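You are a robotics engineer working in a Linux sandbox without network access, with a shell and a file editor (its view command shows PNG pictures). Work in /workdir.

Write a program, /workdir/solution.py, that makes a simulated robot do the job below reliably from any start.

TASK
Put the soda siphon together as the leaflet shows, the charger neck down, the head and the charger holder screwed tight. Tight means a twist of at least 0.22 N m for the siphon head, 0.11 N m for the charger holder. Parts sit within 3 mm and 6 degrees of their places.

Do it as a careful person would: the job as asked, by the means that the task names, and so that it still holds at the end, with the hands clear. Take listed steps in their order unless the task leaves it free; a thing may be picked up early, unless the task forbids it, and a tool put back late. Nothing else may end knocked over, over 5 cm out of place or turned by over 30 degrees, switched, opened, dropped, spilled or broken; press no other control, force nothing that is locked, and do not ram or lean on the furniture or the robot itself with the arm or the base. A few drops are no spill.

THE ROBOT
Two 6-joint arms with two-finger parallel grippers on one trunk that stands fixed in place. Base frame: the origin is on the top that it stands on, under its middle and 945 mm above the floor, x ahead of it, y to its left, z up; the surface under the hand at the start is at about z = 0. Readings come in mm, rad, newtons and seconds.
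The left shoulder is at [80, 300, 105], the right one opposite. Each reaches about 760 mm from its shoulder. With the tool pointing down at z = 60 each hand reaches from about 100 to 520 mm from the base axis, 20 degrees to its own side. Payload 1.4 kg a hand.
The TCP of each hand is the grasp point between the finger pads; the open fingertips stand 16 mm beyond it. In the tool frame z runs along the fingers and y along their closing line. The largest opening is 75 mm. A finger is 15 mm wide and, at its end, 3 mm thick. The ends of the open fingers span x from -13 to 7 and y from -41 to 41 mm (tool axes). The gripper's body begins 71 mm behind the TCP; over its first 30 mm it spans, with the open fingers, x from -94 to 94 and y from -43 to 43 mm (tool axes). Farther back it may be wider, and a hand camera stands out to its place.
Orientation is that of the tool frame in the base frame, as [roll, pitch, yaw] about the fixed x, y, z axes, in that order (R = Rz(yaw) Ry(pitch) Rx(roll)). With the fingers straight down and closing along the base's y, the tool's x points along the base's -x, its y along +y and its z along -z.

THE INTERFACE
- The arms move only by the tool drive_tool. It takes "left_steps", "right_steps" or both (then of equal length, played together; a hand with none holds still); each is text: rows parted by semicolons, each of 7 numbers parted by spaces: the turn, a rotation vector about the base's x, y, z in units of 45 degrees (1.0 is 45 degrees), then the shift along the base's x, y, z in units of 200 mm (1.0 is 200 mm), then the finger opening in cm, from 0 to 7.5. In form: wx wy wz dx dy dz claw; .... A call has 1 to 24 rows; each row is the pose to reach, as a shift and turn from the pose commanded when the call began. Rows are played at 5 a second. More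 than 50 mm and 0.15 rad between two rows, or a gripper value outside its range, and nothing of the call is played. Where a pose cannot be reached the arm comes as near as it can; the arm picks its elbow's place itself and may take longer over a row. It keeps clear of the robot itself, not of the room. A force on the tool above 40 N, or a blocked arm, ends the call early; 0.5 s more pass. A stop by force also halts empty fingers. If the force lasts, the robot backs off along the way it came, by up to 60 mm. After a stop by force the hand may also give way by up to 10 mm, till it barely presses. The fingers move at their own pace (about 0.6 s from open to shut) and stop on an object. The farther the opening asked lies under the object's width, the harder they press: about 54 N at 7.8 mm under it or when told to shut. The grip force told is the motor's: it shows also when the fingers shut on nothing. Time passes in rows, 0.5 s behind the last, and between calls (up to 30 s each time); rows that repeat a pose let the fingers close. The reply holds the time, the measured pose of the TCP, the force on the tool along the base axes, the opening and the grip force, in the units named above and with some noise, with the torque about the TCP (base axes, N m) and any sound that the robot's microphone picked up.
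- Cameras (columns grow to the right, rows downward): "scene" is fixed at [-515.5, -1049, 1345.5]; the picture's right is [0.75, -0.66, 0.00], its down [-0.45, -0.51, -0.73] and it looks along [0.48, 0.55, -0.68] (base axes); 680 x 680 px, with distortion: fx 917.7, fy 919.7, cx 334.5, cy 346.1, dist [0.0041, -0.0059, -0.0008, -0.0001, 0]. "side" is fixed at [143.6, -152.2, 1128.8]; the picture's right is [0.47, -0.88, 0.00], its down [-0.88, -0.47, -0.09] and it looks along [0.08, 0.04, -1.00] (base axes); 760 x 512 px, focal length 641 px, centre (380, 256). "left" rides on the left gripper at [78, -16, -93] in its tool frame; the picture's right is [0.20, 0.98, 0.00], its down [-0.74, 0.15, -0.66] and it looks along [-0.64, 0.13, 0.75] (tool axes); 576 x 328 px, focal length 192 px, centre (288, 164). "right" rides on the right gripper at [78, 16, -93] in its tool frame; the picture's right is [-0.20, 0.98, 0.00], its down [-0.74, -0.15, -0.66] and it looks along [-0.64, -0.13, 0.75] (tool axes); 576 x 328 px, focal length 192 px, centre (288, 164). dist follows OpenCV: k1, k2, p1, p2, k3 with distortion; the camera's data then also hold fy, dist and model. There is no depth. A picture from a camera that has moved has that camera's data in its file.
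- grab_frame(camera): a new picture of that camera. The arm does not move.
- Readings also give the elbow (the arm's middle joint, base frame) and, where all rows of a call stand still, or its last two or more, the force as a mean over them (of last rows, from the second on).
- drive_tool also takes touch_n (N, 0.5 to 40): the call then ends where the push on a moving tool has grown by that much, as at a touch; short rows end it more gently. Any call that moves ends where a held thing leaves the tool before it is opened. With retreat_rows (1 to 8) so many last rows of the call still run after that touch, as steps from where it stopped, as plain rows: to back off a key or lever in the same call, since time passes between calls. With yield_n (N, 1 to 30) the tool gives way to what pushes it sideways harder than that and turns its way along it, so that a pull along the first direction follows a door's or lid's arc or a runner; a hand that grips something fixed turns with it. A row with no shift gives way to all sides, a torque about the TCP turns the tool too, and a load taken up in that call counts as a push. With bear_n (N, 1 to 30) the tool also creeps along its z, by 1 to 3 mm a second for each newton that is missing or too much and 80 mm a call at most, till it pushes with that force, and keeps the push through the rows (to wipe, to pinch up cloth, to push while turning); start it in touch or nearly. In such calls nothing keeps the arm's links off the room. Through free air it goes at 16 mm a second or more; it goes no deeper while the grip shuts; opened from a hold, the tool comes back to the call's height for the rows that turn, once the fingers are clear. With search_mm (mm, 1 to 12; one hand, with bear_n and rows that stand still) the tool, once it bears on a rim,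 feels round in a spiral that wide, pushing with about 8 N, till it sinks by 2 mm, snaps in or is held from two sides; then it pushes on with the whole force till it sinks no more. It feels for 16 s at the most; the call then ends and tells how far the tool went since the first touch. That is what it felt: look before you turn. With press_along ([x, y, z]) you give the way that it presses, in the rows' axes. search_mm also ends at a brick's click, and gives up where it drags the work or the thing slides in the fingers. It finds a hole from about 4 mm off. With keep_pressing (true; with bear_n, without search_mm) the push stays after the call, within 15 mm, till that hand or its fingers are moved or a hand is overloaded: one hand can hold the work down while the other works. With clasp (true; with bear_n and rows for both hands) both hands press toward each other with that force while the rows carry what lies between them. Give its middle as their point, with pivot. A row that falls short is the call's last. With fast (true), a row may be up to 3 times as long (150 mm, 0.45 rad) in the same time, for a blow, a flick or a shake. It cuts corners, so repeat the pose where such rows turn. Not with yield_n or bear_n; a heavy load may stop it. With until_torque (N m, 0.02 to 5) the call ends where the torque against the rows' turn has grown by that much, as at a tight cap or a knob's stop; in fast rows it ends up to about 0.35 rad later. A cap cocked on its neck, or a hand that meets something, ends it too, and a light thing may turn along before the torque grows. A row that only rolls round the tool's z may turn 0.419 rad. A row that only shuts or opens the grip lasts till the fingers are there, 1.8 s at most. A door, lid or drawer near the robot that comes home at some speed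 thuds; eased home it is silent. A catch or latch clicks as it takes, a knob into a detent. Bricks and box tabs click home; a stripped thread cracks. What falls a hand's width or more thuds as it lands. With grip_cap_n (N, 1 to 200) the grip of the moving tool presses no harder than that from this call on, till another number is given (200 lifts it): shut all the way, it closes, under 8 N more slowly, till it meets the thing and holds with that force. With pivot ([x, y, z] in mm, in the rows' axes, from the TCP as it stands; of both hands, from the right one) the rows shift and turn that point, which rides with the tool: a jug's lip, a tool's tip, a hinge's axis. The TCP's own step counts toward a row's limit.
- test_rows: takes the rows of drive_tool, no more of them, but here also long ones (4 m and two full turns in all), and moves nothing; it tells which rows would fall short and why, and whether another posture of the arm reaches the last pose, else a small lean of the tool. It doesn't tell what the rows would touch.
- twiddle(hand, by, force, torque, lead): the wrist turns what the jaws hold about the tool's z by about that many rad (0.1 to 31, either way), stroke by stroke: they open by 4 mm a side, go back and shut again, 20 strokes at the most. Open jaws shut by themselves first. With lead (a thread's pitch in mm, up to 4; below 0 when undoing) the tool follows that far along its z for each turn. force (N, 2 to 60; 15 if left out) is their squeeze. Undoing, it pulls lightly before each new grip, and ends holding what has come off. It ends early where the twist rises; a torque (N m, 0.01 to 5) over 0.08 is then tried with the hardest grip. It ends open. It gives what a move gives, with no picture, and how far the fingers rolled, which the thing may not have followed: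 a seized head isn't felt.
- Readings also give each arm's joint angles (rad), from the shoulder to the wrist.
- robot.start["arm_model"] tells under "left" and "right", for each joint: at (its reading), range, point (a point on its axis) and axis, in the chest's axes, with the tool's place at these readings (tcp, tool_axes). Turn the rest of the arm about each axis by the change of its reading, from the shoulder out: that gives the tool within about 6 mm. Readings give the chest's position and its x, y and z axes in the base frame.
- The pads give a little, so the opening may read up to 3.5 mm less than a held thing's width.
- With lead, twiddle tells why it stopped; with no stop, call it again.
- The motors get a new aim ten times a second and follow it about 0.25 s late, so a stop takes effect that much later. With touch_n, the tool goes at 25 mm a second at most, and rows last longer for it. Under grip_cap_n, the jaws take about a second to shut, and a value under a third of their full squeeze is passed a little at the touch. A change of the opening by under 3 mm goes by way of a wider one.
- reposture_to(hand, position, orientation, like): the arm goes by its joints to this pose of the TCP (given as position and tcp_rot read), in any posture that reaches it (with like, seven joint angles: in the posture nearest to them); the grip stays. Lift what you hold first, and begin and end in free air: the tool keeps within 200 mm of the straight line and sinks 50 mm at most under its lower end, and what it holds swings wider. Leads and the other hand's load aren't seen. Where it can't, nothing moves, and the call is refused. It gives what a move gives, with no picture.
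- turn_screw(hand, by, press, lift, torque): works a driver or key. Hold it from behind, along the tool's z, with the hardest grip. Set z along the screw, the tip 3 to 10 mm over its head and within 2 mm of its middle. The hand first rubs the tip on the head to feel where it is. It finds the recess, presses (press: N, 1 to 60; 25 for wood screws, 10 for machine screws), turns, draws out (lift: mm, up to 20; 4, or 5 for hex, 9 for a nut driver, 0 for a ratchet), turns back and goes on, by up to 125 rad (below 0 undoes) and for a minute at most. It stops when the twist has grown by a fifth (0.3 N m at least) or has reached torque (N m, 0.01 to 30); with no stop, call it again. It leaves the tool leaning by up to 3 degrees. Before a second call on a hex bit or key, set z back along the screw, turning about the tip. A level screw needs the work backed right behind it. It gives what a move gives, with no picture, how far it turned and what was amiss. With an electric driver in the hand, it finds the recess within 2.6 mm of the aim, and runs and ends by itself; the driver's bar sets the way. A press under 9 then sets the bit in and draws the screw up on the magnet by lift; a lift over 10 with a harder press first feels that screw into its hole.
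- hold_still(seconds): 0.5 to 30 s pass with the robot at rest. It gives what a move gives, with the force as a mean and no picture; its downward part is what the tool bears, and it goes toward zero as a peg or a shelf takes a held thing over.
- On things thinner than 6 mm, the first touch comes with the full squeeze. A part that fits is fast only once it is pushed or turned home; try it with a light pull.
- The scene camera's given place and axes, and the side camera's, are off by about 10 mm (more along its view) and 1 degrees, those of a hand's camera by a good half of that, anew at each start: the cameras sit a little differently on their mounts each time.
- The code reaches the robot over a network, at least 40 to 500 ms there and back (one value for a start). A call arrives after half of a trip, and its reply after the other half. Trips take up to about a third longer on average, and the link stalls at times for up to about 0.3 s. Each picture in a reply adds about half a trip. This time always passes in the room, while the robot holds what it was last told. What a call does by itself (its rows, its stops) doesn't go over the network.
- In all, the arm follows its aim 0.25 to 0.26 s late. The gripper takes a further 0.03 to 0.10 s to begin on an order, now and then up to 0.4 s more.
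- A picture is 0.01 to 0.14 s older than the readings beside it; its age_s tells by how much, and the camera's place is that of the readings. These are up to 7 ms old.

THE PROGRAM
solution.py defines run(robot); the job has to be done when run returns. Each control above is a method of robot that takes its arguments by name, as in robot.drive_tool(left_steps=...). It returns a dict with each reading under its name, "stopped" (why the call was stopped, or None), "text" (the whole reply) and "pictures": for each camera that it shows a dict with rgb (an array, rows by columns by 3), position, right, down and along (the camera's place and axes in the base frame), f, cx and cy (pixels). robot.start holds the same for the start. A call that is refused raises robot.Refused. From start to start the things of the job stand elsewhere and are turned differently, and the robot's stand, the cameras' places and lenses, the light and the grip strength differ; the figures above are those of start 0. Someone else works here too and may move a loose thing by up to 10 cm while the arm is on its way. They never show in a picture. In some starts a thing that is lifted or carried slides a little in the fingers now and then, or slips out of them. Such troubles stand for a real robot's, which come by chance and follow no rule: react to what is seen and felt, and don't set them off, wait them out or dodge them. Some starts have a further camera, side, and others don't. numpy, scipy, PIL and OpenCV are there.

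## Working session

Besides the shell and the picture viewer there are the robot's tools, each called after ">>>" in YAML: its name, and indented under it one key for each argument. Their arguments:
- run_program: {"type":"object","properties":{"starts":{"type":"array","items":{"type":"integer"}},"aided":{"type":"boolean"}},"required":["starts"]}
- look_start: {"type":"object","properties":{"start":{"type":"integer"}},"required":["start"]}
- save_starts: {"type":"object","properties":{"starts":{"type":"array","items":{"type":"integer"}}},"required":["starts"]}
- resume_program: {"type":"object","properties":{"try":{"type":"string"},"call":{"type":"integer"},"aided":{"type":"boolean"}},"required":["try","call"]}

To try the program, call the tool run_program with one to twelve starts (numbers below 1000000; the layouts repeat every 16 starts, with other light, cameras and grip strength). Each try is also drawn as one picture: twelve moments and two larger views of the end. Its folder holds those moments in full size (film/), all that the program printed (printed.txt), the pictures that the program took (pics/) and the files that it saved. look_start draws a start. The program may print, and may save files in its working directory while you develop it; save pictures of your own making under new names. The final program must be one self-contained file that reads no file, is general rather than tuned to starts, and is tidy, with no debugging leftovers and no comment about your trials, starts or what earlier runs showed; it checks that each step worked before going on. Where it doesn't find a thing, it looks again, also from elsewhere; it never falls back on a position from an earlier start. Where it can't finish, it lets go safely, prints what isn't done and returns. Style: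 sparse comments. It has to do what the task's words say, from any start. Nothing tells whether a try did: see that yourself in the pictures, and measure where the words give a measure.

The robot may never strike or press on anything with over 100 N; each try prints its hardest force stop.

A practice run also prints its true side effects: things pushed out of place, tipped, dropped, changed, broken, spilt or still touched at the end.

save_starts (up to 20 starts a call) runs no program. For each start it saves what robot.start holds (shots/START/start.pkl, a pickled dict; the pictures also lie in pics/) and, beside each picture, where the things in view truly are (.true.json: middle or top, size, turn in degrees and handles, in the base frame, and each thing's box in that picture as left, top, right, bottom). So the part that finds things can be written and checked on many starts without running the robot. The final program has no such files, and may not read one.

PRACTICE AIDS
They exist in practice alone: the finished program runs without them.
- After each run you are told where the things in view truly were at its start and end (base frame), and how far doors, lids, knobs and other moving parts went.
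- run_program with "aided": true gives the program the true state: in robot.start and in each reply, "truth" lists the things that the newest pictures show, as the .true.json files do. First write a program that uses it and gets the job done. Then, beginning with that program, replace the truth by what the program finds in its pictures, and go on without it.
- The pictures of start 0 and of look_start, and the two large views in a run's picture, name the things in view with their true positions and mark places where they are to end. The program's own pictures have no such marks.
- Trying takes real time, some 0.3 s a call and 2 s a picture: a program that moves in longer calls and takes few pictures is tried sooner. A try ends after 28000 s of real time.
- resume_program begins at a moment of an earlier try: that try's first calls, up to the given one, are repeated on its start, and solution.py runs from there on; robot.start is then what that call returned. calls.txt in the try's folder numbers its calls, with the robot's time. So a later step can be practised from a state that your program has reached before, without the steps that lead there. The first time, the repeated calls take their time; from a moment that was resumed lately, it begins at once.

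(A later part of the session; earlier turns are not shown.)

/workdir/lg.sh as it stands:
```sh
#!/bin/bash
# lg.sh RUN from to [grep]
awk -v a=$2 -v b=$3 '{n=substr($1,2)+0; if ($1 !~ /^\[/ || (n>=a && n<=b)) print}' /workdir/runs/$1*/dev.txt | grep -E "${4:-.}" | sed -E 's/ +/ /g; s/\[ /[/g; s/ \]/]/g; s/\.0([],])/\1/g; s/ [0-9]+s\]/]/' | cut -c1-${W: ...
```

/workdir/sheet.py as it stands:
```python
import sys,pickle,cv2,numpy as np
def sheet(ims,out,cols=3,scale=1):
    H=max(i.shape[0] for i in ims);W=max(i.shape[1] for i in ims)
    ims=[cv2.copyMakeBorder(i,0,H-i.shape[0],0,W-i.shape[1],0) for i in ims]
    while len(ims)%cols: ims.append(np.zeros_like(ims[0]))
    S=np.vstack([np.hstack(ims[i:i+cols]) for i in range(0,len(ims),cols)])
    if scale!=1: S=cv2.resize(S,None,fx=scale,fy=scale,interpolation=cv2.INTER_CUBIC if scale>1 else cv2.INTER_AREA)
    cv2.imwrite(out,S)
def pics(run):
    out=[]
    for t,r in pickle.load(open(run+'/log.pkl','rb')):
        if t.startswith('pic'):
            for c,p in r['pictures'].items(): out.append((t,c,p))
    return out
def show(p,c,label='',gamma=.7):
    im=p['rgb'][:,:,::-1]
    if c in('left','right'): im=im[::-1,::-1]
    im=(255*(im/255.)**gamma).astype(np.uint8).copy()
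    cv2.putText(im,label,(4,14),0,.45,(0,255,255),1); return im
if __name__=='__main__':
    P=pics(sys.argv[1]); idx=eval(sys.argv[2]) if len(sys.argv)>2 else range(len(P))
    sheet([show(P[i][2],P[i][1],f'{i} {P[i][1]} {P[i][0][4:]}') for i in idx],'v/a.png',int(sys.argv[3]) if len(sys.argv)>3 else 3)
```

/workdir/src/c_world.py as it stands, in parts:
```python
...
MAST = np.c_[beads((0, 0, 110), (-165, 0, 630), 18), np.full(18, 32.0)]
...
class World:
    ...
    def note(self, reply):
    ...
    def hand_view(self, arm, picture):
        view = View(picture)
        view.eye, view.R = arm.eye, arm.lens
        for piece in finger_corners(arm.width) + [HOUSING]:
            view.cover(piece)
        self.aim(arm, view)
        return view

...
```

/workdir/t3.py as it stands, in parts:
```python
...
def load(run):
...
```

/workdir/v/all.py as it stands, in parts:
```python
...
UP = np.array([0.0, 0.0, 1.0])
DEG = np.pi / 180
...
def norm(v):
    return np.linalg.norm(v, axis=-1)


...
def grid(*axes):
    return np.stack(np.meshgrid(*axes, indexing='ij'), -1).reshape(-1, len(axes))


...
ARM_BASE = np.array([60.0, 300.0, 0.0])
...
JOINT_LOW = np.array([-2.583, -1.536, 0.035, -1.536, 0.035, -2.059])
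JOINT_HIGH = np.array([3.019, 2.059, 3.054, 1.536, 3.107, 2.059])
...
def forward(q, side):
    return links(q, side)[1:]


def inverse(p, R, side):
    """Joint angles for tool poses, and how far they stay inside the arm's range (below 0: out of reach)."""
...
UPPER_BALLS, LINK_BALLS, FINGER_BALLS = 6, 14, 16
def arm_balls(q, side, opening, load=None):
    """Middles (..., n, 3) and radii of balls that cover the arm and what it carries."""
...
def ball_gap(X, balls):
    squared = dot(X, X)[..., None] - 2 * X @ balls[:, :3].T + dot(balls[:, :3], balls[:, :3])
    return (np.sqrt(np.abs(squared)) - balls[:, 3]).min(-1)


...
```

```bash
cd /workdir && for s in 57 89; do W=200 ./lg.sh 013_start$s 0 400 'VARIANT|WENT|TRUE|OTHER|r 21 d|arc|hold_|drive r 3' | sed -E "s/\{'grip_cap_n'[^}]*\}//; s/ d \[[^]]*\]//; s/of 119.9+//" | grep -vE 'WENT 1(19|20|21)' | awk '/WENT/{p=1} {buf[NR]=$0} END{for(i=1;i<=NR;i++){show=1; if(buf[i]~/TRUE \[/ && buf[i+1]~/drive/ && buf[i+2]~/TRUE \[/ && buf[i+3]!~/WENT/) {show=0}; if(show) print buf[i]}}' | cut -c1-170; done
```

```text
[0] VARIANT 200 None 200 None
[16] drive r 3 w0 P [125.9 -52.9 72.3] F [-0.5 -0.5 0.3] T [-0.03, -0.03, -0.03] g 75.1 0.1 
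[34] drive r 3 w0 P [315.3 19.8 253.2] F [0.4 1.3 0.3] T [0.03, -0.01, -0.02] g 23.4 32.4 
[57] TRUE ('head', [318, 18, 209], 0, 120.0)
[67] TRUE ('head', [318, 18, 209], 0, 98.0) ('bottle', [317, 21, 90], 0, 41.0)
[68] arc [103.5 55. 111.2 -8.8]
[76] drive r 21 w120  P [318.9 23. 237.2] F [1. -3.9 0.4] T [0.08, -0.11, 0.05] g 23.1 53.7 
[79] drive r 21 w121  P [317.8 22.4 242.] F [-0.8 -1.3 -0.1] T [-0.28, -0.05, 0.06] g 23.4 53.6 
[82] drive r 21 w120  P [319.4 22.6 241.6] F [-0.4 -2.9 -0.2] T [-0.04, -0.12, 0.03] g 23.2 54.3 
[85] drive r 21 w120  P [319.4 22.8 238.2] F [0.6 -3.1 0.] T [-0.03, -0.12, 0.05] g 23.2 53.9 
[88] drive r 21 w120  P [318.1 22.9 238.5] F [-0.1 -3.6 0.] T [-0.06, 0.06, 0.1] g 23.3 53.6 
[91] drive r 21 w120  P [319.7 22.8 237.] F [0. -3.2 0.] T [0.06, -0.12, 0.03] g 23.3 54.2 
[94] drive r 21 w120  P [319.3 22.7 237.3] F [-0.2 0.1 -0.6] T [-0.13, 0.15, -0.05] g 23.3 54.2 
[97] drive r 21 w120  P [317.9 22.8 238.3] F [-0.4 -1.9 -0.4] T [-0.22, -0.06, 0.04] g 23.2 53.9 
[99] TRUE [320, 23, 203] -184.0 [317, 21, 90] 41.0
[100] drive r 21 w120  P [318. 22.3 237.8] F [0.8 -4.5 -0.2] T [-0.09, 0.08, 0.18] g 23.3 53.5 
[101] hold_ r 1 w0 {'seconds': 0.6} P [317.9 22.3 237.9] F [0.6 -1.9 -0.6] T [0, 0.02, 0.13] g 23.2 54.1 
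[101] OTHER T [0.09, 0, -0.17]
[102] TRUE ('head', [317, 18, 203], 1, 119.0) ('bottle', [316, 20, 90], 0, 40.0)
[104] TRUE [318, 18, 203] 79.0 [317, 20, 90] 41.0
[104] WENT 97.0 
[105] drive r 21 w120  P [324.7 29.5 246.4] F [0.5 1.3 1.] T [-0.01, 0, -0.02] g 0.0 41.3 stopped in row 19 (right hand): the held thing left the tool; the command
[106] hold_ r 1 w0 {'seconds': 0.6} P [324.8 29.3 246.4] F [0.8 1.6 0.9] T [-0.03, 0.01, 0] g 0.0 41.8 
[106] OTHER T [0.05, 0.07, -0.02]
[107] TRUE ('head', [315, 17, 203], 1, 117.0) ('bottle', [314, 20, 90], 1, 38.0)
[109] TRUE [315, 17, 203] 79.0 [314, 20, 90] 38.0
[109] WENT 0.0 
[110] drive r 21 w120  P [317.3 33.9 249.5] F [-0.6 1.5 0.2] T [-0.01, 0.02, -0.04] g 0.0 41.2 stopped in row 16 (right hand): the held thing left the tool; the co
[111] hold_ r 1 w0 {'seconds': 0.6} P [317.4 33.7 249.4] F [0.2 1. 0.3] T [0.06, -0.04, -0.02] g 0.0 41.8 
[111] OTHER T [-0.07, 0.11, -0.03]
[112] TRUE ('head', [313, 16, 203], 1, 117.0) ('bottle', [313, 19, 90], 1, 38.0)
[114] TRUE [314, 16, 203] 79.0 [313, 19, 90] 38.0
[114] WENT 0.0 
[116] drive r 3 w3 P [311.3 24. 239.3] F [1.4 -0.3 2.1] T [0.01, -0.05, 0.12] g 23.5 53.8 
[116] az 109.90442640015027 OTHER T [-0.12, 0.14, -0.08]
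[117] drive r 3 w3 P [311.5 24.8 239.3] F [1.5 -0.3 2.] T [0, -0.02, 0.27] g 23.4 53.5 
[117] az 107.23484221481527 OTHER T [-0.14, 0.19, -0.17]
[118] drive r 3 w3 P [311.1 25.2 239.4] F [1.6 -1.2 1.6] T [0.04, -0.07, 0.31] g 23.0 53.9 
[118] az 104.28920520333654 OTHER T [-0.14, 0.09, -0.21]
[119] drive r 3 w3 P [311.1 25.2 239.5] F [1.6 -0.7 1.2] T [0.04, -0.1, 0.35] g 23.0 54.1 
[119] az 101.20438511615477 OTHER T [-0.18, 0.17, -0.29]
[120] drive r 3 w3 P [310.4 25.5 239.8] F [0.1 -1.8 0.2] T [0.1, -0.09, 0.47] g 23.0 53.7 
[120] az 98.27001127234178 OTHER T [-0.08, 0.14, -0.36]
[121] TRUE ('head', [314, 16, 203], 0, 117.0) ('bottle', [313, 19, 90], 0, 38.0)
[123] TRUE ('head', [314, 16, 203], 0, 117.0) ('bottle', [313, 19, 90], 0, 38.0)
[179] TRUE ('charger', [317, 16, 259], 13, -173.0)
[183] TRUE ('charger', [314, 18, 249], 5, -169.0) ('head', [315, 16, 203], 0, 117.0)
[192] drive r 3 w0 P [347.1 -142.1 56.9] F [-0.2 -0.6 0.3] T [-0.01, 0.05, 0] g 74.9 0.0 
[208] drive r 3 w1 P [313.2 18.8 340.6] F [1. 0.9 1.4] T [-0.04, 0.01, -0.04] g 33.0 25.5 
[249] TRUE ('holder', [314, 19, 262], 0, 51.0) ('charger', [313, 19, 249], 0, -170.0)
[261] TRUE ('holder', [314, 19, 262], 0, 27.0) ('bottle', [314, 19, 90], 0, 38.0)
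[262] arc [102. 60. 111.7 -8.3]
[269] TRUE [314, 19, 262] -11.0 [314, 19, 90] 38.0
[270] drive r 21 w120  P [312.1 20.8 276.5] F [0.4 -2.3 0.2] T [-0.06, -0.27, 0.07] g 32.5 53.5 
[272] TRUE [314, 19, 261] -128.0 [314, 19, 90] 38.0
[272] WENT 117.0 
[273] drive r 21 w120  P [312.7 19.5 279.1] F [-1.5 -2.1 0.2] T [-0.15, -0.2, 0.07] g 32.3 53.8 
[275] TRUE [314, 19, 261] 113.0 [314, 19, 90] 38.0
[276] drive r 21 w120  P [312.9 20.1 277.4] F [-2.9 -1.1 0.4] T [-0.15, -0.13, -0.01] g 32.6 53.3 
[278] TRUE [314, 19, 260] -5.0 [314, 19, 90] 38.0
[278] WENT 118.0 
[279] drive r 21 w120  P [312.5 20.2 276.9] F [-2.2 -1.4 -1.1] T [-0.16, -0.1, 0.05] g 32.2 53.9 
[282] drive r 21 w120  P [312.5 19.7 277.3] F [-2.5 -2.3 -0.3] T [-0.21, -0.25, 0.09] g 31.9 53.8 
[284] TRUE [314, 19, 259] 117.0 [314, 19, 90] 39.0
[285] drive r 21 w120  P [312.8 19.8 275.4] F [-2. -1.9 0.3] T [-0.23, -0.26, 0.07] g 31.8 53.7 
[287] TRUE [314, 19, 259] -1.0 [314, 19, 90] 39.0
[287] WENT 118.0 
[288] drive r 21 w120  P [313.6 19.4 275.] F [-1.9 -3.4 -0.6] T [-0.07, -0.15, 0.04] g 32.2 53.1 
[291] drive r 21 w120  P [313. 19.4 273.9] F [-2.9 -3.2 -0.6] T [0.02, -0.26, 0.1] g 32.4 53.4 
[293] TRUE [314, 18, 258] 121.0 [314, 19, 90] 39.0
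[294] drive r 21 w120  P [307.3 20.7 274.7] F [-1.9 -2.9 0.4] T [0.02, -0.08, 0.9] g 32.6 53.9 
[295] hold_ r 1 w0 {'seconds': 0.6} P [307.2 20.7 274.6] F [-1.8 -2.8 0.8] T [0.06, 0.06, 0.81] g 32.6 53.9 
[295] OTHER T [0.14, 0.16, -0.75]
[296] TRUE ('holder', [310, 20, 258], 1, 47.0) ('bottle', [311, 18, 90], 1, 34.0)
[298] TRUE [311, 19, 257] 13.0 [311, 18, 90] 35.0
[298] WENT 108.0 
[299] drive r 21 w119  P [315.1 16.3 274.4] F [1. -1.9 -0.1] T [0.11, -0.06, 0.51] g 30.4 50.3 
[300] hold_ r 1 w0 {'seconds': 0.6} P [315. 16.2 274.4] F [1.7 -1.1 -0.5] T [0.06, 0.01, 0.45] g 30.4 50.8 
[300] OTHER T [0.15, 0.02, -0.42]
[301] TRUE ('holder', [301, 17, 257], 0, 37.0) ('bottle', [302, 16, 90], 0, 24.0)
[303] TRUE [303, 18, 257] 13.0 [303, 16, 90] 25.0
[303] WENT 0.0 
[304] drive r 21 w119  P [315.4 11.8 275.] F [3.5 -4.1 -0.4] T [0.1, -0.04, 0.73] g 29.3 54.3 
[305] hold_ r 1 w0 {'seconds': 0.6} P [315.3 11.7 275.] F [4.1 -1.9 0.2] T [-0.05, 0.06, 0.4] g 29.3 53.9 
[305] OTHER T [0.01, -0.27, -0.44]
[306] TRUE ('holder', [293, 14, 258], 2, 36.0) ('bottle', [299, 14, 91], 2, 23.0)
[308] TRUE [303, 17, 257] 13.0 [303, 16, 90] 25.0
[308] WENT 0.0 
[310] drive r 3 w2 P [303. 14.8 278.1] F [1.7 -2. 0.5] T [0.09, 0.05, 0.62] g 32.3 54.2 
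[310] az 108.97386517152944 OTHER T [-0.01, -0.01, -0.54]
[311] drive r 3 w3 P [302. 16.2 278.4] F [1. -2. 0.1] T [0.06, -0.16, 0.64] g 32.3 54.1 
[311] az 106.59853714183267 OTHER T [-0.03, 0.18, -0.71]
[312] drive r 3 w3 P [302.6 17.2 279.1] F [1. -2.8 -0.4] T [0.11, -0.1, 0.46] g 32.3 54.2 
[312] az 102.6879346844505 OTHER T [-0.03, 0.2, -0.46]
[313] drive r 3 w3 P [302.4 17.7 279.1] F [0.8 -0.3 -0.4] T [0.2, -0.03, 0.35] g 32.3 53.4 
[313] az 99.04200697147658 OTHER T [0.05, 0.19, -0.34]
[314] drive r 3 w3 P [302. 18. 279.] F [0. -0.1 -1.7] T [0.17, -0.11, 0.37] g 32.3 54.0 
[314] az 96.14093647113306 OTHER T [-0.06, 0.12, -0.36]
[315] TRUE ('holder', [300, 22, 258], 1, 28.0) ('bottle', [298, 19, 91], 1, 15.0)
[317] TRUE ('holder', [300, 22, 258], 1, 28.0) ('bottle', [298, 19, 91], 1, 15.0)
[325] TRUE ('holder', [296, 19, 257], [225, 290], 0, 26.0) ('head', [296, 16, 203], [171, 235], 0, 92.0) ('charger', [296, 19, 249], [217, 281], 0, 159.0) ('bottle', [296
[0] VARIANT 40 0.3 30 0.16
[16] drive r 3 w1 P [125.5 -53. 71.7] F [0.5 0.2 1.] T [-0.01, 0.02, 0.06] g 75.2 0.0 
[30] drive r 3 w2 P [314. 18.4 254.3] F [2. 0.8 0.8] T [-0.02, 0.01, 0] g 23.4 30.7 
[53] TRUE ('head', [318, 18, 209], 0, 123.0)
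[64] TRUE ('head', [318, 18, 209], 0, 99.0) ('bottle', [317, 21, 90], 0, 41.0)
[65] arc [103.5 55. 111.1 -8.9]
[72] drive r 21 w120  P [314.8 23.5 240.9] F [-0.2 -4.1 0.] T [0.03, -0.11, 0.1] g 23.6 35.8 
[75] drive r 21 w120  P [318.5 23.1 240.8] F [1.7 -5.1 0.4] T [0.17, 0.03, 0.06] g 23.4 36.0 
[78] drive r 21 w120  P [319.7 23. 239.2] F [0.6 -6.8 0.4] T [0.36, 0, 0.06] g 23.3 36.3 
[81] drive r 21 w120  P [320.8 22.6 238.2] F [2.8 -5. -0.9] T [0.19, 0, 0.05] g 22.9 34.1 
[84] drive r 21 w120  P [321.2 22.6 237.7] F [1.5 -2.5 0.3] T [0.1, -0.04, 0.03] g 22.9 34.9 
[87] drive r 21 w120  P [320.7 22.8 236.3] F [1.4 -3. 0.6] T [0.15, -0.07, 0.06] g 22.9 34.9 
[90] drive r 21 w120  P [321.2 22. 235.1] F [2.7 -1.1 -0.3] T [0.03, 0.01, 0.02] g 22.7 32.0 
[93] drive r 21 w120  P [322.7 21.9 233.9] F [3.9 -6.9 0.] T [0.26, 0.09, 0.1] g 22.5 32.1 
[95] TRUE [319, 23, 203] -187.0 [317, 21, 90] 41.0
[96] drive r 21 w120  P [320.9 18.1 233.2] F [2.7 -4.9 -0.9] T [0.06, 0.03, 0.26] g 21.8 28.4 
[97] hold_ r 1 w0 {'seconds': 0.6} P [320.8 18. 233.2] F [3.4 -3.3 0.2] T [0.02, -0.01, 0.14] g 21.7 28.8 
[97] OTHER T [0.02, -0.29, -0.16]
[98] TRUE ('head', [310, 15, 204], 3, 121.0) ('bottle', [313, 18, 92], 3, 39.0)
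[100] TRUE [318, 18, 203] 83.0 [317, 20, 91] 41.0
[100] WENT 90.0 
[101] drive r 21 w121  P [319.3 35. 247.8] F [-2.4 -1.9 -2.] T [0.05, -0.02, -0.04] g 0.0 41.3 stopped in row 13 (right hand): the held thing l
[102] hold_ r 1 w0 {'seconds': 0.6} P [320.8 33.7 247.8] F [-0.3 -0.4 -0.9] T [0.01, 0, -0.03] g 0.0 41.7 
[102] OTHER T [0.01, 0.09, -0.01]
[103] TRUE ('head', [315, 16, 203], 1, 123.0) ('bottle', [316, 19, 91], 1, 41.0)
[105] TRUE [316, 16, 203] 82.0 [316, 19, 91] 41.0
[105] WENT 1.0 
[106] drive r 21 w120  P [310.8 21. 234.2] F [-0.1 -2.6 -0.3] T [0.04, 0.08, 0.19] g 23.9 32.7 
[107] hold_ r 1 w0 {'seconds': 0.6} P [310.7 20.9 234.2] F [0.5 -1.4 0.6] T [0.13, 0.09, 0.09] g 23.6 32.6 
[107] OTHER T [-0.03, 0.16, -0.08]
[108] TRUE ('head', [316, 17, 203], 1, 123.0) ('bottle', [316, 19, 91], 1, 41.0)
[110] TRUE [317, 17, 203] 82.0 [316, 19, 90] 41.0
[110] WENT 0.0 
[112] drive r 3 w3 P [315.3 19.3 241.9] F [-1. 0. 0.6] T [-0.01, 0.05, 0.31] g 23.0 31.4 
[112] az 108.85775535678965 OTHER T [-0.01, 0.18, -0.3]
[113] drive r 3 w3 P [314. 20.1 242.2] F [1.1 -0.2 1.] T [-0.02, 0.02, 0.31] g 23.0 32.5 
[113] az 106.65760785518303 OTHER T [-0.05, 0.17, -0.2]
[114] drive r 3 w3 P [313.7 20.2 242.3] F [0.6 -1. 1.] T [0.02, 0, 0.35] g 23.6 32.9 
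[114] az 103.84595442096501 OTHER T [-0.05, 0.18, -0.27]
[115] drive r 3 w3 P [313.2 21.2 242.1] F [1.6 -0.3 0.9] T [0, 0.04, 0.31] g 23.8 34.0 
[115] az 100.41039701534635 OTHER T [0.01, 0.16, -0.29]
[116] drive r 3 w3 P [313.3 21.1 242.1] F [0.2 0.2 0.7] T [0, -0.02, 0.33] g 24.0 34.7 
[116] az 97.17813811888696 OTHER T [-0.05, 0.2, -0.3]
[117] TRUE ('head', [316, 16, 203], 1, 123.0) ('bottle', [315, 19, 91], 1, 41.0)
[119] TRUE ('head', [316, 16, 203], 1, 123.0) ('bottle', [316, 19, 90], 1, 41.0)
[171] TRUE ('charger', [322, 141, 67], 26, -126.0)
[175] TRUE ('charger', [322, 141, 67], 26, -126.0) ('head', [318, 16, 203], 0, 123.0)
[183] drive r 3 w0 P [348.5 -141.9 56.8] F [-0.3 0. 0.7] T [0, 0.04, -0.03] g 75.1 0.0 
[199] drive r 3 w1 P [315.8 22.8 296.8] F [2. 1.9 2.5] T [-0.04, 0.01, 0.02] g 32.9 26.3 
[240] TRUE ('holder', [317, 19, 262], 0, 61.0) ('charger', [322, 141, 67], 26, -126.0)
[252] TRUE ('holder', [317, 19, 262], 0, 38.0) ('bottle', [317, 19, 90], 0, 41.0)
[253] arc [104. 70. 113.3 -11.7]
[260] TRUE [317, 19, 262] -3.0 [317, 19, 90] 41.0
[261] drive r 21 w125  P [316.7 18.9 276.4] F [0.3 -1.8 0.2] T [-0.14, -0.15, 0.05] g 32.3 25.9 
[263] TRUE [317, 19, 261] -128.0 [317, 19, 90] 41.0
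[263] WENT 125.0 of 125.00000000000001
[264] drive r 21 w125  P [316.9 18.6 277.4] F [0.5 1.7 0.3] T [-0.15, -0.03, -0.01] g 32.8 25.8 
[266] TRUE [317, 19, 261] 108.0 [317, 19, 90] 41.0
[266] WENT 124.0 of 125.00000000000001
[267] drive r 21 w125  P [316.7 18.5 277.5] F [-1.2 2.3 1.5] T [-0.25, -0.06, 0.02] g 32.7 32.1 
[269] TRUE [317, 19, 260] -16.0 [317, 19, 90] 41.0
[269] WENT 124.0 of 125.00000000000001
[270] drive r 21 w125  P [316.6 19. 276.2] F [-1.4 -1.1 -0.9] T [-0.09, -0.1, 0.03] g 32.7 31.4 
[272] TRUE [317, 19, 260] -138.0 [317, 19, 90] 41.0
[272] WENT 122.0 of 125.00000000000001
[273] drive r 21 w125  P [316.6 18.9 274.6] F [-2.4 1.8 -0.1] T [0.02, -0.07, 0.02] g 32.9 26.2 
[275] TRUE [317, 19, 259] 96.0 [317, 19, 90] 41.0
[275] WENT 126.0 of 125.00000000000001
[276] drive r 21 w125  P [316.5 19.3 275.1] F [-0.6 -1.9 0.2] T [-0.02, -0.04, 0.08] g 33.0 25.9 
[278] TRUE [317, 18, 258] -29.0 [317, 18, 90] 41.0
[278] WENT 125.0 of 125.00000000000001
[279] drive r 21 w125  P [316.6 18.8 275.4] F [-0.6 -2.6 -0.3] T [0.04, -0.16, 0.01] g 32.3 26.7 
[281] TRUE [318, 18, 258] -154.0 [318, 18, 90] 41.0
[281] WENT 125.0 of 125.00000000000001
[282] drive r 21 w125  P [316.8 19.2 273.9] F [-1.5 -1. -0.4] T [-0.11, -0.17, 0.04] g 32.6 26.6 
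[284] TRUE [318, 18, 257] 83.0 [318, 18, 90] 41.0
[284] WENT 123.0 of 125.00000000000001
[285] drive r 21 w125  P [322.9 15.1 275.3] F [1.6 -2.5 -0.8] T [0.15, -0.01, 0.26] g 30.8 30.8 
[286] hold_ r 1 w0 {'seconds': 0.6} P [322.9 15.1 275.3] F [1.9 -2.3 0.4] T [0.11, 0.01, 0.18] g 30.8 30.4 
[286] OTHER T [-0.13, -0.11, -0.22]
[287] TRUE ('holder', [312, 17, 258], 1, 59.0) ('bottle', [316, 17, 91], 1, 40.0)
[289] TRUE [318, 18, 257] 19.0 [318, 18, 90] 41.0
[289] WENT 64.0 of 125.00000000000001
[290] drive r 21 w125  P [327.3 8.1 275.9] F [4.2 -4. -0.9] T [0.04, 0.1, 0.31] g 28.9 26.3 
[291] hold_ r 1 w0 {'seconds': 0.6} P [327.2 8. 275.9] F [4.2 -3.5 -0.7] T [0, 0.01, 0.29] g 29.0 32.0 
[291] OTHER T [-0.05, -0.38, -0.24]
[292] TRUE ('holder', [302, 13, 259], 4, 57.0) ('bottle', [312, 14, 92], 4, 38.0)
[294] TRUE [315, 18, 258] 19.0 [317, 17, 90] 41.0
[294] WENT 0.0 of 125.00000000000001
[296] drive r 3 w3 P [315.9 17.2 278.] F [1.6 -0.4 2.] T [0, 0.05, 0.18] g 32.6 31.8 
[296] az 110.47293130102982 OTHER T [0.11, 0.15, -0.13]
[297] drive r 3 w3 P [315. 17.3 278.2] F [2.1 -0.5 1.3] T [0.05, 0.06, 0.28] g 32.3 30.1 
[297] az 107.62565750241097 OTHER T [-0.02, 0.08, -0.26]
[298] drive r 3 w3 P [314.1 16.8 278.4] F [1.3 -0.2 1.1] T [-0.03, 0.02, 0.29] g 32.3 29.9 
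[298] az 106.06758801097872 OTHER T [0.07, 0.11, -0.24]
[299] drive r 3 w3 P [313.1 16.6 278.6] F [0.9 -0.7 -0.2] T [0.06, -0.07, 0.51] g 32.3 30.2 
[299] az 103.37620222970483 OTHER T [-0.09, 0.07, -0.46]
[300] drive r 3 w3 P [312.3 16.7 278.5] F [1.6 -0.3 -0.6] T [0.1, -0.15, 0.54] g 32.2 29.3 
[300] az 101.53920821122955 OTHER T [-0.04, 0.09, -0.48]
[301] TRUE ('holder', [313, 16, 258], 1, 59.0) ('bottle', [315, 16, 91], 1, 40.0)
[303] TRUE ('holder', [315, 17, 257], 0, 60.0) ('bottle', [316, 17, 90], 0, 41.0)
[311] TRUE ('holder', [317, 17, 257], [225, 290], 0, 60.0) ('head', [319, 14, 203], [171, 235], 0, 123.0) ('charger', [322, 141, 67], [32, 101], 26, -126.0) ('bottle', [3
```

```bash
cd /workdir && grep -ihE 'crack|click|thud|sound|heard' runs/013_*/dev.txt | sed -E 's/.*g [0-9.]+ [0-9.]+//' | sort | uniq -c; for s in 41 105; do W=150 ./lg.sh 013_start$s 9 24 | grep -v 'see . \(bottle\|sleeve\|riser\|charger\|holder\)' | sed -E 's/ F \[.*\] g/ g/'; done; W=150 ./lg.sh 013_start73 28 48 'see . head|drive r' | sed -E 's/ F \[.*\] g/ g/'
```

```text
      6   heard: thud
      1   heard: thud, thud
[9] see r head False q0.75 n11 shift [0.5 -0.4 -0.3] rot [-0. -0.1 -0.] est [131.4 -57.4 32.] [0.1 -0.] true [132, -58, 32] 0 104.0
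[10] drive r 12 d [-8.3 -217.7 123.6] w72 P [280.6 -323.2 302.5] g 75.0 0.0 
[10] grasp 64.0 42.0 24.985448515973395 0.47130337387765264
[11] drive r 15 d [-167.8 240.4 -172.8] w64 P [112.1 -85.5 134.7] g 75.0 0.0 
[12] see r head True q0.63 n170 shift [-3.4 9.8 1.9] rot [3.4 -1.7 -0.] est [130.6 -56.2 31.9] [-0.1 -0.1] true [114, -20, 32] 0 104.0
[13] drive r 7 d [6.1 25.1 -42.6] w2 P [118.2 -59.8 90.5] g 75.0 0.2 
[14] drive r 1 d [-0. -1.4 -2.3] w0 P [118.5 -61.2 87.1] g 75.0 0.1 
[15] see r head False q0.10 n219 shift [-7.8 2.9 -6.3] rot [0.3 0.5 0.] est [130.6 -56.2 31.9] [-0.1 -0.1] true [93, 25, 32] 0 106.0
[16] drive r 3 d [3.9 8.9 -16.8] w0 P [123.2 -52.8 69.9] g 75.0 0.0 
[17] see r head False q0.21 n208 shift [-1.7 5.3 5.1] rot [-1.1 0.1 -0.] est [130.6 -56.2 31.9] [-0.1 -0.1] true [93, 25, 32] 0 106.0
[18] drive r 1 d [-0.1 -0.1 0.2] w0 P [123. -52.8 69.8] g 75.0 0.2 
[19] drive r 1 d [-0.3 0.2 0.4] w0 P [123.3 -53.1 68.6] g 75.0 0.0 
[20] drive r 1 d [-0.2 0.3 1.] w0 P [122. -53. 68.5] g 75.0 0.0 
[21] drive r 1 d [0.7 0.1 1.3] w0 P [122.4 -52.5 69.7] g 75.0 0.1 
[22] see r head False q0.13 n243 shift [-5.4 6.4 -2.] rot [-0.1 -0.9 -0.] est [130.6 -56.2 31.9] [-0.1 -0.1] true [93, 25, 32] 0 106.0
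[23] drive r 2 d [0. 0. 0.] w0 {'grip_cap_n': 40} P [122.6 -52.4 69.9] g 0.0 9.6 
[24] drive r 2 d [0. 0. 0.] w0 P [122.7 -52.4 69.9] g 0.0 10.2 
[24] in hand [-2.8 -0.3 1.5] [-0.7 -0. -0.7]
[9] see r head True q0.66 n21 shift [1.8 -0.2 -0.4] rot [0.1 -0.5 -0.] est [131.3 -57.6 31.9] [0.1 0.] true [132, -58, 32] 0 104.0
[10] drive r 12 d [-9.4 -227.5 127.7] w72 P [279.7 -323.3 303.4] g 75.1 0.0 
[10] grasp 64.0 42.0 24.946674916578978 0.4711967164435502
[11] drive r 15 d [-168.1 240.7 -173.7] w64 P [113.4 -85. 131.6] g 75.1 0.1 
[12] see r head False q0.29 n168 shift [0.8 -8. 2.7] rot [-1.6 0. 0.] est [131.4 -57.3 31.9] [0.1 0.] true [122, -99, 32] 0 111.0
[13] drive r 7 d [9.6 18.8 -44.1] w0 P [121.9 -66.3 86.2] g 75.1 0.0 
[14] see r head False q0.11 n214 shift [-0.8 -5.6 -3.] rot [-0.7 0.4 0.] est [131.4 -57.3 31.9] [0.1 0.] true [109, -154, 32] 0 117.0
[15] drive r 3 d [4.5 8.8 -17.8] w0 P [126.4 -56.4 69.4] g 75.1 0.0 
[16] drive r 1 d [0.3 -0.4 -0.7] w0 P [126.4 -56.7 69.] g 75.1 0.1 
[17] drive r 1 d [0.1 -0.3 -0.5] w0 P [126.6 -57. 68.4] g 75.1 0.0 
[18] see r head False q0.20 n202 shift [-4.7 3.3 7.9] rot [-0.2 -0.3 0.] est [131.4 -57.3 31.9] [0.1 0.] true [109, -154, 32] 0 117.0
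[19] drive r 1 d [-0.2 -0. -0.1] w0 P [126.8 -57.5 67.2] g 75.1 0.1 
[20] see r head False q0.21 n193 shift [-3.6 5.8 6.7] rot [1.4 0.6 -0.] est [131.4 -57.3 31.9] [0.1 0.] true [109, -154, 32] 0 117.0
[21] drive r 2 d [0. 0. 0.] w0 {'grip_cap_n': 40} P [126.3 -56.9 67.2] g 0.0 10.4 
[22] drive r 2 d [0. 0. 0.] w0 P [126.3 -57. 67.2] g 0.0 10.0 
[22] in hand [-2.4 -0.3 0.9] [-0.7 -0. -0.7]
[23] see r head False q0.12 n184 shift [-3.5 2.5 1.] rot [0.5 -3.3 0.] est [131.2 -57.2 31.9] [0. 0.] true [109, -154, 32] 0 117.0
[24] drive r 5 d [-0.2 0.3 39.5] w0 P [125.7 -58. 103.2] g 0.0 9.4 
[30] drive r 10 d [21. 182. -123.4] w63 P [302.3 -146.7 180.3] g 74.9 0.1 
[31] see r head False q0.00 n0 shift [3.7 3.1 3.1] rot [-0. 0. -0.] est [130.5 -57. 31.8] [-0. 0.2] true [132, -58, 32] 0 104.0
[32] drive r 9 d [-172.2 58.6 -49.5] w40 P [130. -85.8 130.2] g 74.9 0.1 
[33] see r head True q0.64 n160 shift [-11.1 -8. 0.8] rot [2. 0.3 -0.] est [129.5 -59. 31.9] [-0.1 0.] true [115, -77, 32] 0 107.0
[34] drive r 7 d [-10.4 15.3 -45.1] w1 P [120.3 -70. 86.2] g 74.9 0.1 
[35] see r head False q0.09 n218 shift [-7.5 -1.5 -2.8] rot [-0.1 -0.9 0.] est [129.5 -59. 31.9] [-0.1 0.] true [78, -114, 32] 0 120.0
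[36] drive r 3 d [-0.1 9.9 -17.7] w0 P [120.1 -60.7 68.2] g 74.9 0.1 
[37] drive r 1 d [0.3 0.4 -0.] w0 P [120.2 -60.6 67.8] g 74.9 0.2 
[38] drive r 1 d [0.2 0.4 0.4] w0 P [120.1 -60.6 67.8] g 74.9 0.0 
[39] see r head False q0.16 n205 shift [-1. 0.7 7.7] rot [-0.1 -1.2 0.] est [129.5 -59. 31.9] [-0.1 0.] true [78, -114, 32] 0 120.0
[40] drive r 1 d [0.1 0.1 0.2] w0 P [120.1 -60.6 67.8] g 74.9 0.1 
[41] see r head False q0.16 n207 shift [-1. 0.9 7.7] rot [0.2 -1.3 0.] est [129.5 -59. 31.9] [-0.1 0.] true [78, -114, 32] 0 120.0
[42] drive r 2 d [0. 0. 0.] w0 {'grip_cap_n': 40} P [120.6 -60. 67.2] g 0.0 0.1 
[43] drive r 2 d [0. 0. 0.] w0 P [120.6 -60. 67.2] g 0.0 0.0 
[44] see r head False q0.14 n167 shift [-6.1 -0.8 3.6] rot [-0.7 1.2 0.] est [129.6 -59. 31.9] [-0. 0.] true [78, -114, 32] 0 120.0
[45] drive r 5 d [0.2 -0.3 39.3] w0 P [120.2 -61.1 103.6] g 0.0 0.0 
[46] see r head False q0.13 n169 shift [-4.2 1.4 1.7] rot [-0.5 -2.7 0.] est [128.5 -60.1 67.9] [0.3 0.3] true [78, -114, 32] 0 120.0
[47] drive r 13 d [221.7 33.1 168.9] w16 P [340.2 -28.2 277.9] g 0.0 0.1 
[48] see r head False q0.31 n181 shift [-0.1 -3.4 1.5] rot [-3.3 -1.7 -0.] est [347.4 -29.9 240.3] [-0.3 -0.2] true [78, -114, 32] 0 120.0
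```

```bash
cd /workdir && W=170 ./lg.sh 013_start25 130 182 | grep -vE 'see . bottle' | sed -E 's/ T \[[^]]*\]//' | grep -vE 'drive l 1 d'; cat ovs.py
```

```text
[130] drive r 17 d [-40.8 -310.1 42.5] w96 P [281. -324.6 303.2] F [0.1 -0.3 1.9] g 50.5 0.1 
[131] drive l 21 d [-12.3 256.3 188.1] w80 P [277.8 328.8 298.8] F [-0.7 0.1 -2.7] g 75.2 0.1 
[131] grasp 0.0 35.0 -2.021025880440087 0.5707864980371644
[132] drive l 8 d [11.4 -188.7 -142.2] w10 P [288.5 143.2 158.1] F [0.4 0. 1.2] g 75.2 0.0 
[133] see l charger True q0.75 n47 shift [0.8 -0.4 -2.2] rot [-0.9 0.2 0.] est [316.2 139.4 68.3] [0.8 -0.6] true [314, 140, 68] 0 -119.0
[134] drive l 7 d [19.5 0. -47.7] w1 P [308.7 141.9 109.7] F [-1.4 0.6 -1.4] g 75.2 0.0 
[135] see l charger True q0.86 n64 shift [0.8 1.1 -0.3] rot [-0.3 0.1 0.] est [316.1 139.4 68.3] [0.7 -0.4] true [314, 140, 68] 0 -119.0
[136] drive l 3 d [8.6 1.1 -17.9] w0 P [319.4 141. 97.] F [-1.3 -0.1 1.4] g 75.2 0.0 
[139] see l charger False q0.83 n70 shift [6.9 -5.3 2.9] rot [3. 0.3 -0.] est [316.1 139.4 68.3] [0.7 -0.4] true [321, 136, 71] 6 -119.0
[144] see l charger False q0.81 n70 shift [6.8 -5.7 3.1] rot [2.8 0.8 -0.] est [316.1 139.4 68.3] [0.7 -0.4] true [321, 136, 71] 6 -119.0
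[145] drive l 2 d [0. 0. 0.] w0 {'grip_cap_n': 15} P [316.6 141.5 90.4] F [0.2 0.2 -1.] g 17.1 11.8 
[146] drive l 2 d [0. 0. 0.] w0 P [316.6 141.5 90.4] F [-1.6 1.2 -0.2] g 17.1 11.9 
[146] in hand [-1.7 1.4 -0.5] [-0.6 -0. -0.8]
[147] see l charger True q0.68 n31 shift [6.6 -1.4 0.2] rot [1.5 -1.4 -0.] est [319.9 136.5 70.] [-1.5 0.4] true [325, 138, 72] 16 -125.0
[148] drive l 5 d [-0.7 -1.8 44.2] w0 P [314.8 141.2 131.4] F [-1.1 -0.3 -1.8] g 17.1 10.8 
[149] see l charger True q0.62 n62 shift [2.7 -0.2 -3.7] rot [-1.3 1.4 -0.] est [315.7 135.9 110.2] [1.7 1.3] true [322, 137, 112] 16 -125.0
[149] over -45.0 0.10385306253591509
[150] drive l 11 d [3.4 -117.2 177.9] w45 P [317.4 25.7 310.6] F [-1.1 2.1 -4.1] g 17.1 11.4 
[151] see l charger True q0.67 n61 shift [3.3 -1.9 -1.] rot [0.1 -1. -0.] est [316.5 18.9 290.5] [-0.6 0.5] true [322, 14, 290] 14 -168.0
[152] drive r 10 d [-2.2 281.1 -2.9] w55 P [277.1 -45.6 301.9] F [0. -1. -1.2] g 50.5 0.0 
[153] see r charger False q0.40 n54 shift [5.4 -3.3 -1.3] rot [0.7 0.9 0.] est [318.8 17.8 291.2] [-1.1 0.7] true [322, 14, 290] 14 -168.0
[154] drive l 3 d [-1.5 1.6 -13.9] w1 P [317. 25.3 295.6] F [-1.4 0.1 -1.3] g 17.1 11.5 
[158] see l charger False q0.67 n65 shift [2.9 -1.7 -5.3] rot [1.1 -0.1 -0.] est [318.4 18. 275.3] [0.1 -0.1] true [321, 13, 274] 15 -168.0
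[159] see r charger False q0.42 n55 shift [0.4 -3.2 -0.4] rot [2.2 2.2 0.] est [317.7 17. 275.5] [0. -0.1] true [321, 13, 274] 15 -168.0
[159] OFFSET [-0.7 -2.1 7.8] [0. -0.1]
[164] see l charger False q0.61 n63 shift [2.5 -1.4 -4.1] rot [1. 0.2 -0.] est [318.6 18.5 271.9] [-0.2 0.1] true [323, 16, 270] 15 -168.0
[165] see r charger False q0.38 n59 shift [0.8 -0.8 -3.2] rot [-0.4 -0.5 -0.] est [319.1 19.2 271.9] [-0.2 0.1] true [323, 16, 270] 15 -168.0
[165] OFFSET [1. -0.1 4.2] [-0.2 0.1]
[166] drive l 2 d [-0.7 -0.2 -8.1] w0 P [318. 27. 283.1] F [0.9 -1.2 1.2] g 17.1 10.7 
[170] see l charger True q0.63 n51 shift [1.2 -0.4 -1.8] rot [0.4 0.7 -0.] est [319.4 19.7 266.3] [-0.3 0.6] true [322, 15, 266] 15 -168.0
[171] see r charger False q0.38 n46 shift [5.2 -3.2 -0.9] rot [-0. -0.1 0.] est [318.7 18.6 267.] [-0.4 0.8] true [322, 15, 266] 15 -168.0
[171] OFFSET [0.6 -1. 3.4] [-0.4 0.8]
[172] drive l 2 d [-0. 0.6 -8.1] w1 P [317.2 27.1 276.] F [0.7 -0.8 1.6] g 17.1 10.6 
[176] see l charger False q0.78 n40 shift [2.2 -1.6 1.9] rot [0.7 -0.3 -0.] est [317.5 19.6 256.2] [0.3 -0.2] true [321, 16, 255] 16 -168.0
[177] see r charger False q0.43 n40 shift [3.2 -3. 1.5] rot [-0.3 -0.6 -0.] est [317.9 19.4 256.6] [0.1 -0.2] true [321, 16, 255] 16 -168.0
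[177] OFFSET [-0.3 0.3 -1.] [0.1 -0.2]
[177] TRUE ('charger', [321, 16, 255], 16, -168.0)
[178] drive l 2 d [0. 0. 0.] w0 P [318.3 27.8 277.2] F [0.3 -0.7 0.1] g 45.2 0.1 
[179] drive l 2 d [-16. 15.1 33.8] w0 P [303.3 42.8 313.8] F [0.5 -0.1 -0.7] g 45.2 0.0 
[180] see l charger True q0.83 n59 shift [2. -2.4 -4.5] rot [0.6 0.3 -0.] est [317.8 18.9 253.9] [0.2 -0.5] true [318, 18, 249] 7 -166.0
[181] see r charger True q0.59 n44 shift [4.2 -2.7 -3.9] rot [1.1 1.1 0.] est [320.8 16.2 250.6] [1.4 -1.6] true [318, 18, 249] 7 -166.0
[181] TRUE ('charger', [318, 18, 249], 7, -166.0) ('head', [318, 17, 203], 0, 119.0)
[182] drive l 10 d [-24.4 288.4 -14.3] w46 P [280.2 330.9 301.6] F [-0.2 0.4 1.5] g 45.2 0.0 
import sys,glob,cv2
from sheet import sheet
run=sys.argv[1]; F=sorted(glob.glob(f'runs/{run}/ov/*.png')); lo,hi=(int(x) for x in sys.argv[2].split('-')) if '-' in sys.argv[2] else (0,0)
ids=[int(x) for x in sys.argv[2].split(',')] if not hi else None
F=[f for f in F if (lo<=int(f[-8:-4])<=hi if hi else int(f[-8:-4]) in ids)][:16]
crop=len(sys.argv)>3
ims=[cv2.imread(f) for f in F]
if crop:
    for im in ims: im[40:58,168:408]=im[:18,:240]
    ims=[im[40:,168:408] for im in ims]
sheet(ims,'v/a.png',4 if crop else 3,1.7 if crop else 1)
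```

```bash
cd /workdir && cat dev.py sheet.py && cat > s1.py <<'E'
from dev import *
import pickle
rng=np.random.default_rng(1)
q=rng.uniform(JOINT_LOW+.12,JOINT_HIGH-.12,(400000,6)); q[:,0]=rng.uniform(-1,1.7,len(q)); q[:,1]=rng.uniform(-.9,.9,len(q)); q[:,2]=rng.uniform(.6,2.2,len(q)); q[:,3]=rng.uniform(.7,1.42,len(q)); q[:,4]=rng.uniform(.8,2.3,len(q))
p,R=forward(q,1); ok=(p[:,2]>222)&(p[:,2]<340)&(p[:,0]<370)&(p[:,1]>70); q=q[ok]; print(len(q))
X,r=arm_balls(q,1,75.); h=X[:,LINK_BALLS:]; hr=r[LINK_BALLS:]
ok=((h[...,2]-hr).min(1)>205)&((h[...,0]+hr).max(1)<410)&((ball_gap(X,MAST)-r).min(1)>50)&((norm(h[:,:,None]-X[:,None,:UPPER_BALLS]).min(-1)-46-hr).min(1)>30)&(inverse(*forward(q,1),1)[1]>.1)
q=q[ok][:6000]; print(len(q))
st=pickle.load(open('shots/9/start.pkl','rb')); w=World(); w.note(st); v=w.hand_view(w.left,st['pictures']['left']); free=cv2.erode(v.free,np.ones((15,15)),borderValue=0)
C=grid(np.arange(-20,541,35.),np.arange(-455,456,35.)+0,[0.]); C=C[(norm(C-ARM_BASE)>100)&(norm(C-ARM_BASE*[1,-1,1])>100)&(norm(C)>90)]
mir=np.array([np.flatnonzero(norm(C-c*[1,-1,1])<1)[0] for c in C])
wt=np.exp(-((C[:,0]-250)/330)**2-(C[:,1]/480)**2)
V=[]
for x in q:
    p,R=forward(x,1); e=p+R@w.left.eye; L=w.left.lens@R.T; val=1
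    for z,k in((0,0),(65,0),(175,.6)):
        l=(C+z*UP-e)@L.T; uv=np.round(l[:,:2]/np.maximum(l[:,2:],1)*192+[288,164]).astype(int); ins=(l[:,2]>20)&(uv>=0).all(1)&(uv<[576,328]).all(1)
        val=val*np.maximum(ins*free[np.clip(uv[:,1],0,327),np.clip(uv[:,0],0,575)],k)
    d=norm(C+30*UP-e); V.append(val*np.clip((620-d)/330,0,1)*.8)
V=np.array(V); V=1-(1-V)*(1-V[:,mir])
for n in(3,4):
  sel=list(rng.integers(len(q),size=n))
  for it in range(6*n):
    i=it%n; rest=np.prod(1-V[[s for j,s in enumerate(sel) if j!=i]],0); sel[i]=(((1-V)*rest)**2@wt).argmin()
  miss=np.prod(1-V[sel],0); print(n,(miss**2@wt)/wt.sum())
  for s in sorted(sel,key=lambda s:q[s,0]): p,R=forward(q[s],1); print(np.round(q[s]/DEG),p.round(),(w.left.lens@R.T)[2].round(2))
  for x in np.unique(C[:,0])[::-2]: print(''.join((str(min(9,int(10*(1-miss[np.flatnonzero(norm(C-[x,y,0])<1)[0]])))) if (norm(C-[x,y,0])<1).any() else ' ') for y in np.arange(-455,456,35.)))
E
OMP_NUM_THREADS=1 timeout 500 python3 s1.py
```

```text
import pickle,time,os,sys,glob
SRC=''.join(open(f).read() for f in sorted(glob.glob('/workdir/src/[a-z]_*.py')))
exec(compile(SRC,'/workdir/v/all.py','exec')); open('/workdir/v/all.py','w').write(SRC)
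np.set_printoptions(precision=2,suppress=True,linewidth=170)
from sheet import sheet
NM={'siphon bottle':'bottle','measuring sleeve':'sleeve','riser tube':'riser','gas charger':'charger','siphon head':'head','charger holder':'holder'}
def paint(view,rgb,items,label='',flip=True):
    im=(255*(rgb[:,:,::-1]/255.)**.7).astype(np.uint8).copy()
    for X,col in items:
        if len(X):
            for u in view.pixels(X):
                if 0<=u[0]<im.shape[1]-1 and 0<=u[1]<im.shape[0]-1: im[int(round(u[1])),int(round(u[0]))]=col
    if flip: im=im[::-1,::-1].copy()
    cv2.putText(im,label,(4,14),0,.45,(0,255,255),1); return im
import sys,pickle,cv2,numpy as np
def sheet(ims,out,cols=3,scale=1):
    H=max(i.shape[0] for i in ims);W=max(i.shape[1] for i in ims)
    ims=[cv2.copyMakeBorder(i,0,H-i.shape[0],0,W-i.shape[1],0) for i in ims]
    while len(ims)%cols: ims.append(np.zeros_like(ims[0]))
    S=np.vstack([np.hstack(ims[i:i+cols]) for i in range(0,len(ims),cols)])
    if scale!=1: S=cv2.resize(S,None,fx=scale,fy=scale,interpolation=cv2.INTER_CUBIC if scale>1 else cv2.INTER_AREA)
    cv2.imwrite(out,S)
def pics(run):
    out=[]
    for t,r in pickle.load(open(run+'/log.pkl','rb')):
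        if t.startswith('pic'):
            for c,p in r['pictures'].items(): out.append((t,c,p))
    return out
def show(p,c,label='',gamma=.7):
    im=p['rgb'][:,:,::-1]
    if c in('left','right'): im=im[::-1,::-1]
    im=(255*(im/255.)**gamma).astype(np.uint8).copy()
    cv2.putText(im,label,(4,14),0,.45,(0,255,255),1); return im
if __name__=='__main__':
    P=pics(sys.argv[1]); idx=eval(sys.argv[2]) if len(sys.argv)>2 else range(len(P))
    sheet([show(P[i][2],P[i][1],f'{i} {P[i][1]} {P[i][0][4:]}') for i in idx],'v/a.png',int(sys.argv[3]) if len(sys.argv)>3 else 3)
30347
6000
3 0.1481582216066256
[-21. -36. 103.  79.  75.  62.] [251. 288. 269.] [ 0.45  0.62 -0.64]
[ -2. -50. 109.  81.  70. 105.] [205. 207. 297.] [ 0.36  0.3  -0.88]
[ 15. -11.  88.  80.  77.  98.] [319. 147. 274.] [ 0.24  0.38 -0.89]
102334435555444555534433201
333556765666656666567655333
556788887776656677788887655
577789988887757788889987775
224688877888777888778886422
055367788888575888887763550
336    6887775777886    633
25      665     566      52
201    2220     0222    102
4 0.08027427272707274
[-18. -27. 106.  79.  56.  43.] [259. 241. 252.] [ 0.65  0.24 -0.72]
[-10. -41. 119.  74.  67. 108.] [260. 231. 235.] [ 0.11  0.25 -0.96]
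[   3.  -17.  101.   79.  103. -106.] [320. 365. 228.] [ 0.18 -0.48 -0.86]
[ 19. -29. 113.  70.  67. 104.] [243. 126. 239.] [ 0.22  0.18 -0.96]
577777625556676655526777775
577886666677777776666688775
477877988878787878889778774
477888999988787889999888774
888688899998868899998886888
488887779698888896977788884
566    4688788878864    665
00      875     578      00
000    5553     3555    000
```

```bash
cd /workdir && cat > s1.py <<'E'
from dev import *
import pickle
rng=np.random.default_rng(2)
def safe(q):
    X,r=arm_balls(q,1,75.); h=X[:,LINK_BALLS:]; hr=r[LINK_BALLS:]
    return ((h[...,2]-hr).min(1)>208)&((h[...,0]+hr).max(1)<410)&((h[...,1]-hr).min(1)>-60)&((ball_gap(X,MAST)-r).min(1)>45)&((norm(h[:,:,None]-X[:,None,:UPPER_BALLS]).min(-1)-46-hr).min(1)>25)&(inverse(*forward(q,1),1)[1]>.1)
q=rng.uniform(JOINT_LOW+.12,JOINT_HIGH-.12,(300000,6)); q[:,0]=rng.uniform(-1.2,2,len(q)); q[:,1]=rng.uniform(-1.2,.9,len(q)); q[:,2]=rng.uniform(.6,2.4,len(q)); q[:,3]=rng.uniform(.7,1.42,len(q)); q[:,4]=rng.uniform(.5,2.6,len(q))
p,R=forward(q,1); q=q[(p[:,2]>222)&(p[:,2]<340)&(p[:,0]<370)&(p[:,1]>0)]; q=q[safe(q)][:5000]; print(len(q))
st=pickle.load(open('shots/9/start.pkl','rb')); w=World(); w.note(st); v=w.hand_view(w.left,st['pictures']['left']); free=cv2.erode(v.free,np.ones((21,21)),borderValue=0)
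C=grid(np.arange(-20,541,35.),np.arange(-455,456,35.)+0,[0.]); C=C[(norm(C-ARM_BASE)>100)&(norm(C-ARM_BASE*[1,-1,1])>100)&(norm(C)>90)]
mir=np.array([np.flatnonzero(norm(C-c*[1,-1,1])<1)[0] for c in C])
wt=np.exp(-((C[:,0]-240)/330)**2-(C[:,1]/420)**2)
def cov(x):
    p,R=forward(x,1); e=p+R@w.left.eye; L=w.left.lens@R.T; val=1
    for z,k in((0,0),(65,0),(175,.6)):
        l=(C+z*UP-e)@L.T; uv=np.round(l[:,:2]/np.maximum(l[:,2:],1)*192+[288,164]).astype(int); ins=(l[:,2]>20)&(uv>=0).all(1)&(uv<[576,328]).all(1)
        val=val*np.maximum(ins*free[np.clip(uv[:,1],0,327),np.clip(uv[:,0],0,575)],k)
    d=norm(C+30*UP-e); s=norm((C-e)[:,:2])/d; val=val*np.clip((650-d)/300,0,1)*.8*np.clip(.4+s,0,1); return 1-(1-val)*(1-val[mir])
V=np.array([cov(x) for x in q])
def opt(n,fixed):
  best=None
  for tr in range(4):
    sel=[q[i] for i in rng.integers(len(q),size=n)]; cs=[cov(x) for x in sel]
    for it in range(5*n):
      i=it%n; rest=np.prod(1-np.array([c for j,c in enumerate(cs) if j!=i]),0)*fixed; f=lambda c:((1-c)*rest)**2@wt
      j=f(V).argmin()
      if f(V[j])<f(cs[i]): sel[i],cs[i]=q[j],V[j]
      for sp in(.15,.08,.04):
        z=sel[i]+sp*rng.normal(size=(60,6)); 
        for x in z[safe(z)]:
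          c=cov(x)
          if f(c)<f(cs[i]): sel[i],cs[i]=x,c
    miss=np.prod(1-np.array(cs),0)*fixed; s=miss**2@wt/wt.sum()
    if best is None or s<best[0]: best=s,sel,miss
  s,sel,miss=best; print(n,s)
  for x in sorted(sel,key=lambda x:x[0]): p,R=forward(x,1); print(np.round(x/DEG),p.round(),(w.left.lens@R.T)[2].round(2))
  for x in np.unique(C[:,0])[::-2]: print(''.join((str(min(9,int(10*(1-miss[np.flatnonzero(norm(C-[x,y,0])<1)[0]])))) if (norm(C-[x,y,0])<1).any() else ' ') for y in np.arange(-455,456,35.)))
  return miss
m=opt(3,1); opt(3,m)
E
OMP_NUM_THREADS=1 timeout 560 python3 s1.py
```

```text
5000
3 0.08786089930218463
[  30.  -39.  120.   82.  120. -110.] [257. 323. 226.] [ 0.09 -0.27 -0.96]
[ 77.  -6.  87.  81.  96. -86.] [184.  27. 240.] [-0.44 -0.53 -0.72]
[  84.   -3.  100.   76.  139. -109.] [244.  29. 248.] [ 0.15 -0.01 -0.99]
000457777777777777777754000
115688888888888888888886511
156899988888888888889998651
567888988875888578889888765
477788898778797877898887774
665458877878898878778854566
461    4677878787764    164
44      888     888      44
030    5875     5785    030
3 0.011474773362769492
[  5. -15.  94.  82. 116.  87.] [321. 308. 238.] [ 0.13  0.9  -0.41]
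[38. -7. 86. 79. 88. -6.] [269. 135. 233.] [ 0.73 -0.52 -0.45]
[70. -1. 82. 80. 70. 59.] [ 78.  -9. 254.] [ 0.49 -0.35 -0.8 ]
567778888878898878888877765
479799998999999999899997974
799999999999999999999999997
899999989999999999989999998
788999999999999999999999887
889998999999999999999899988
898    7999998999997    898
78      999     999      87
553    8998     8998    355
```

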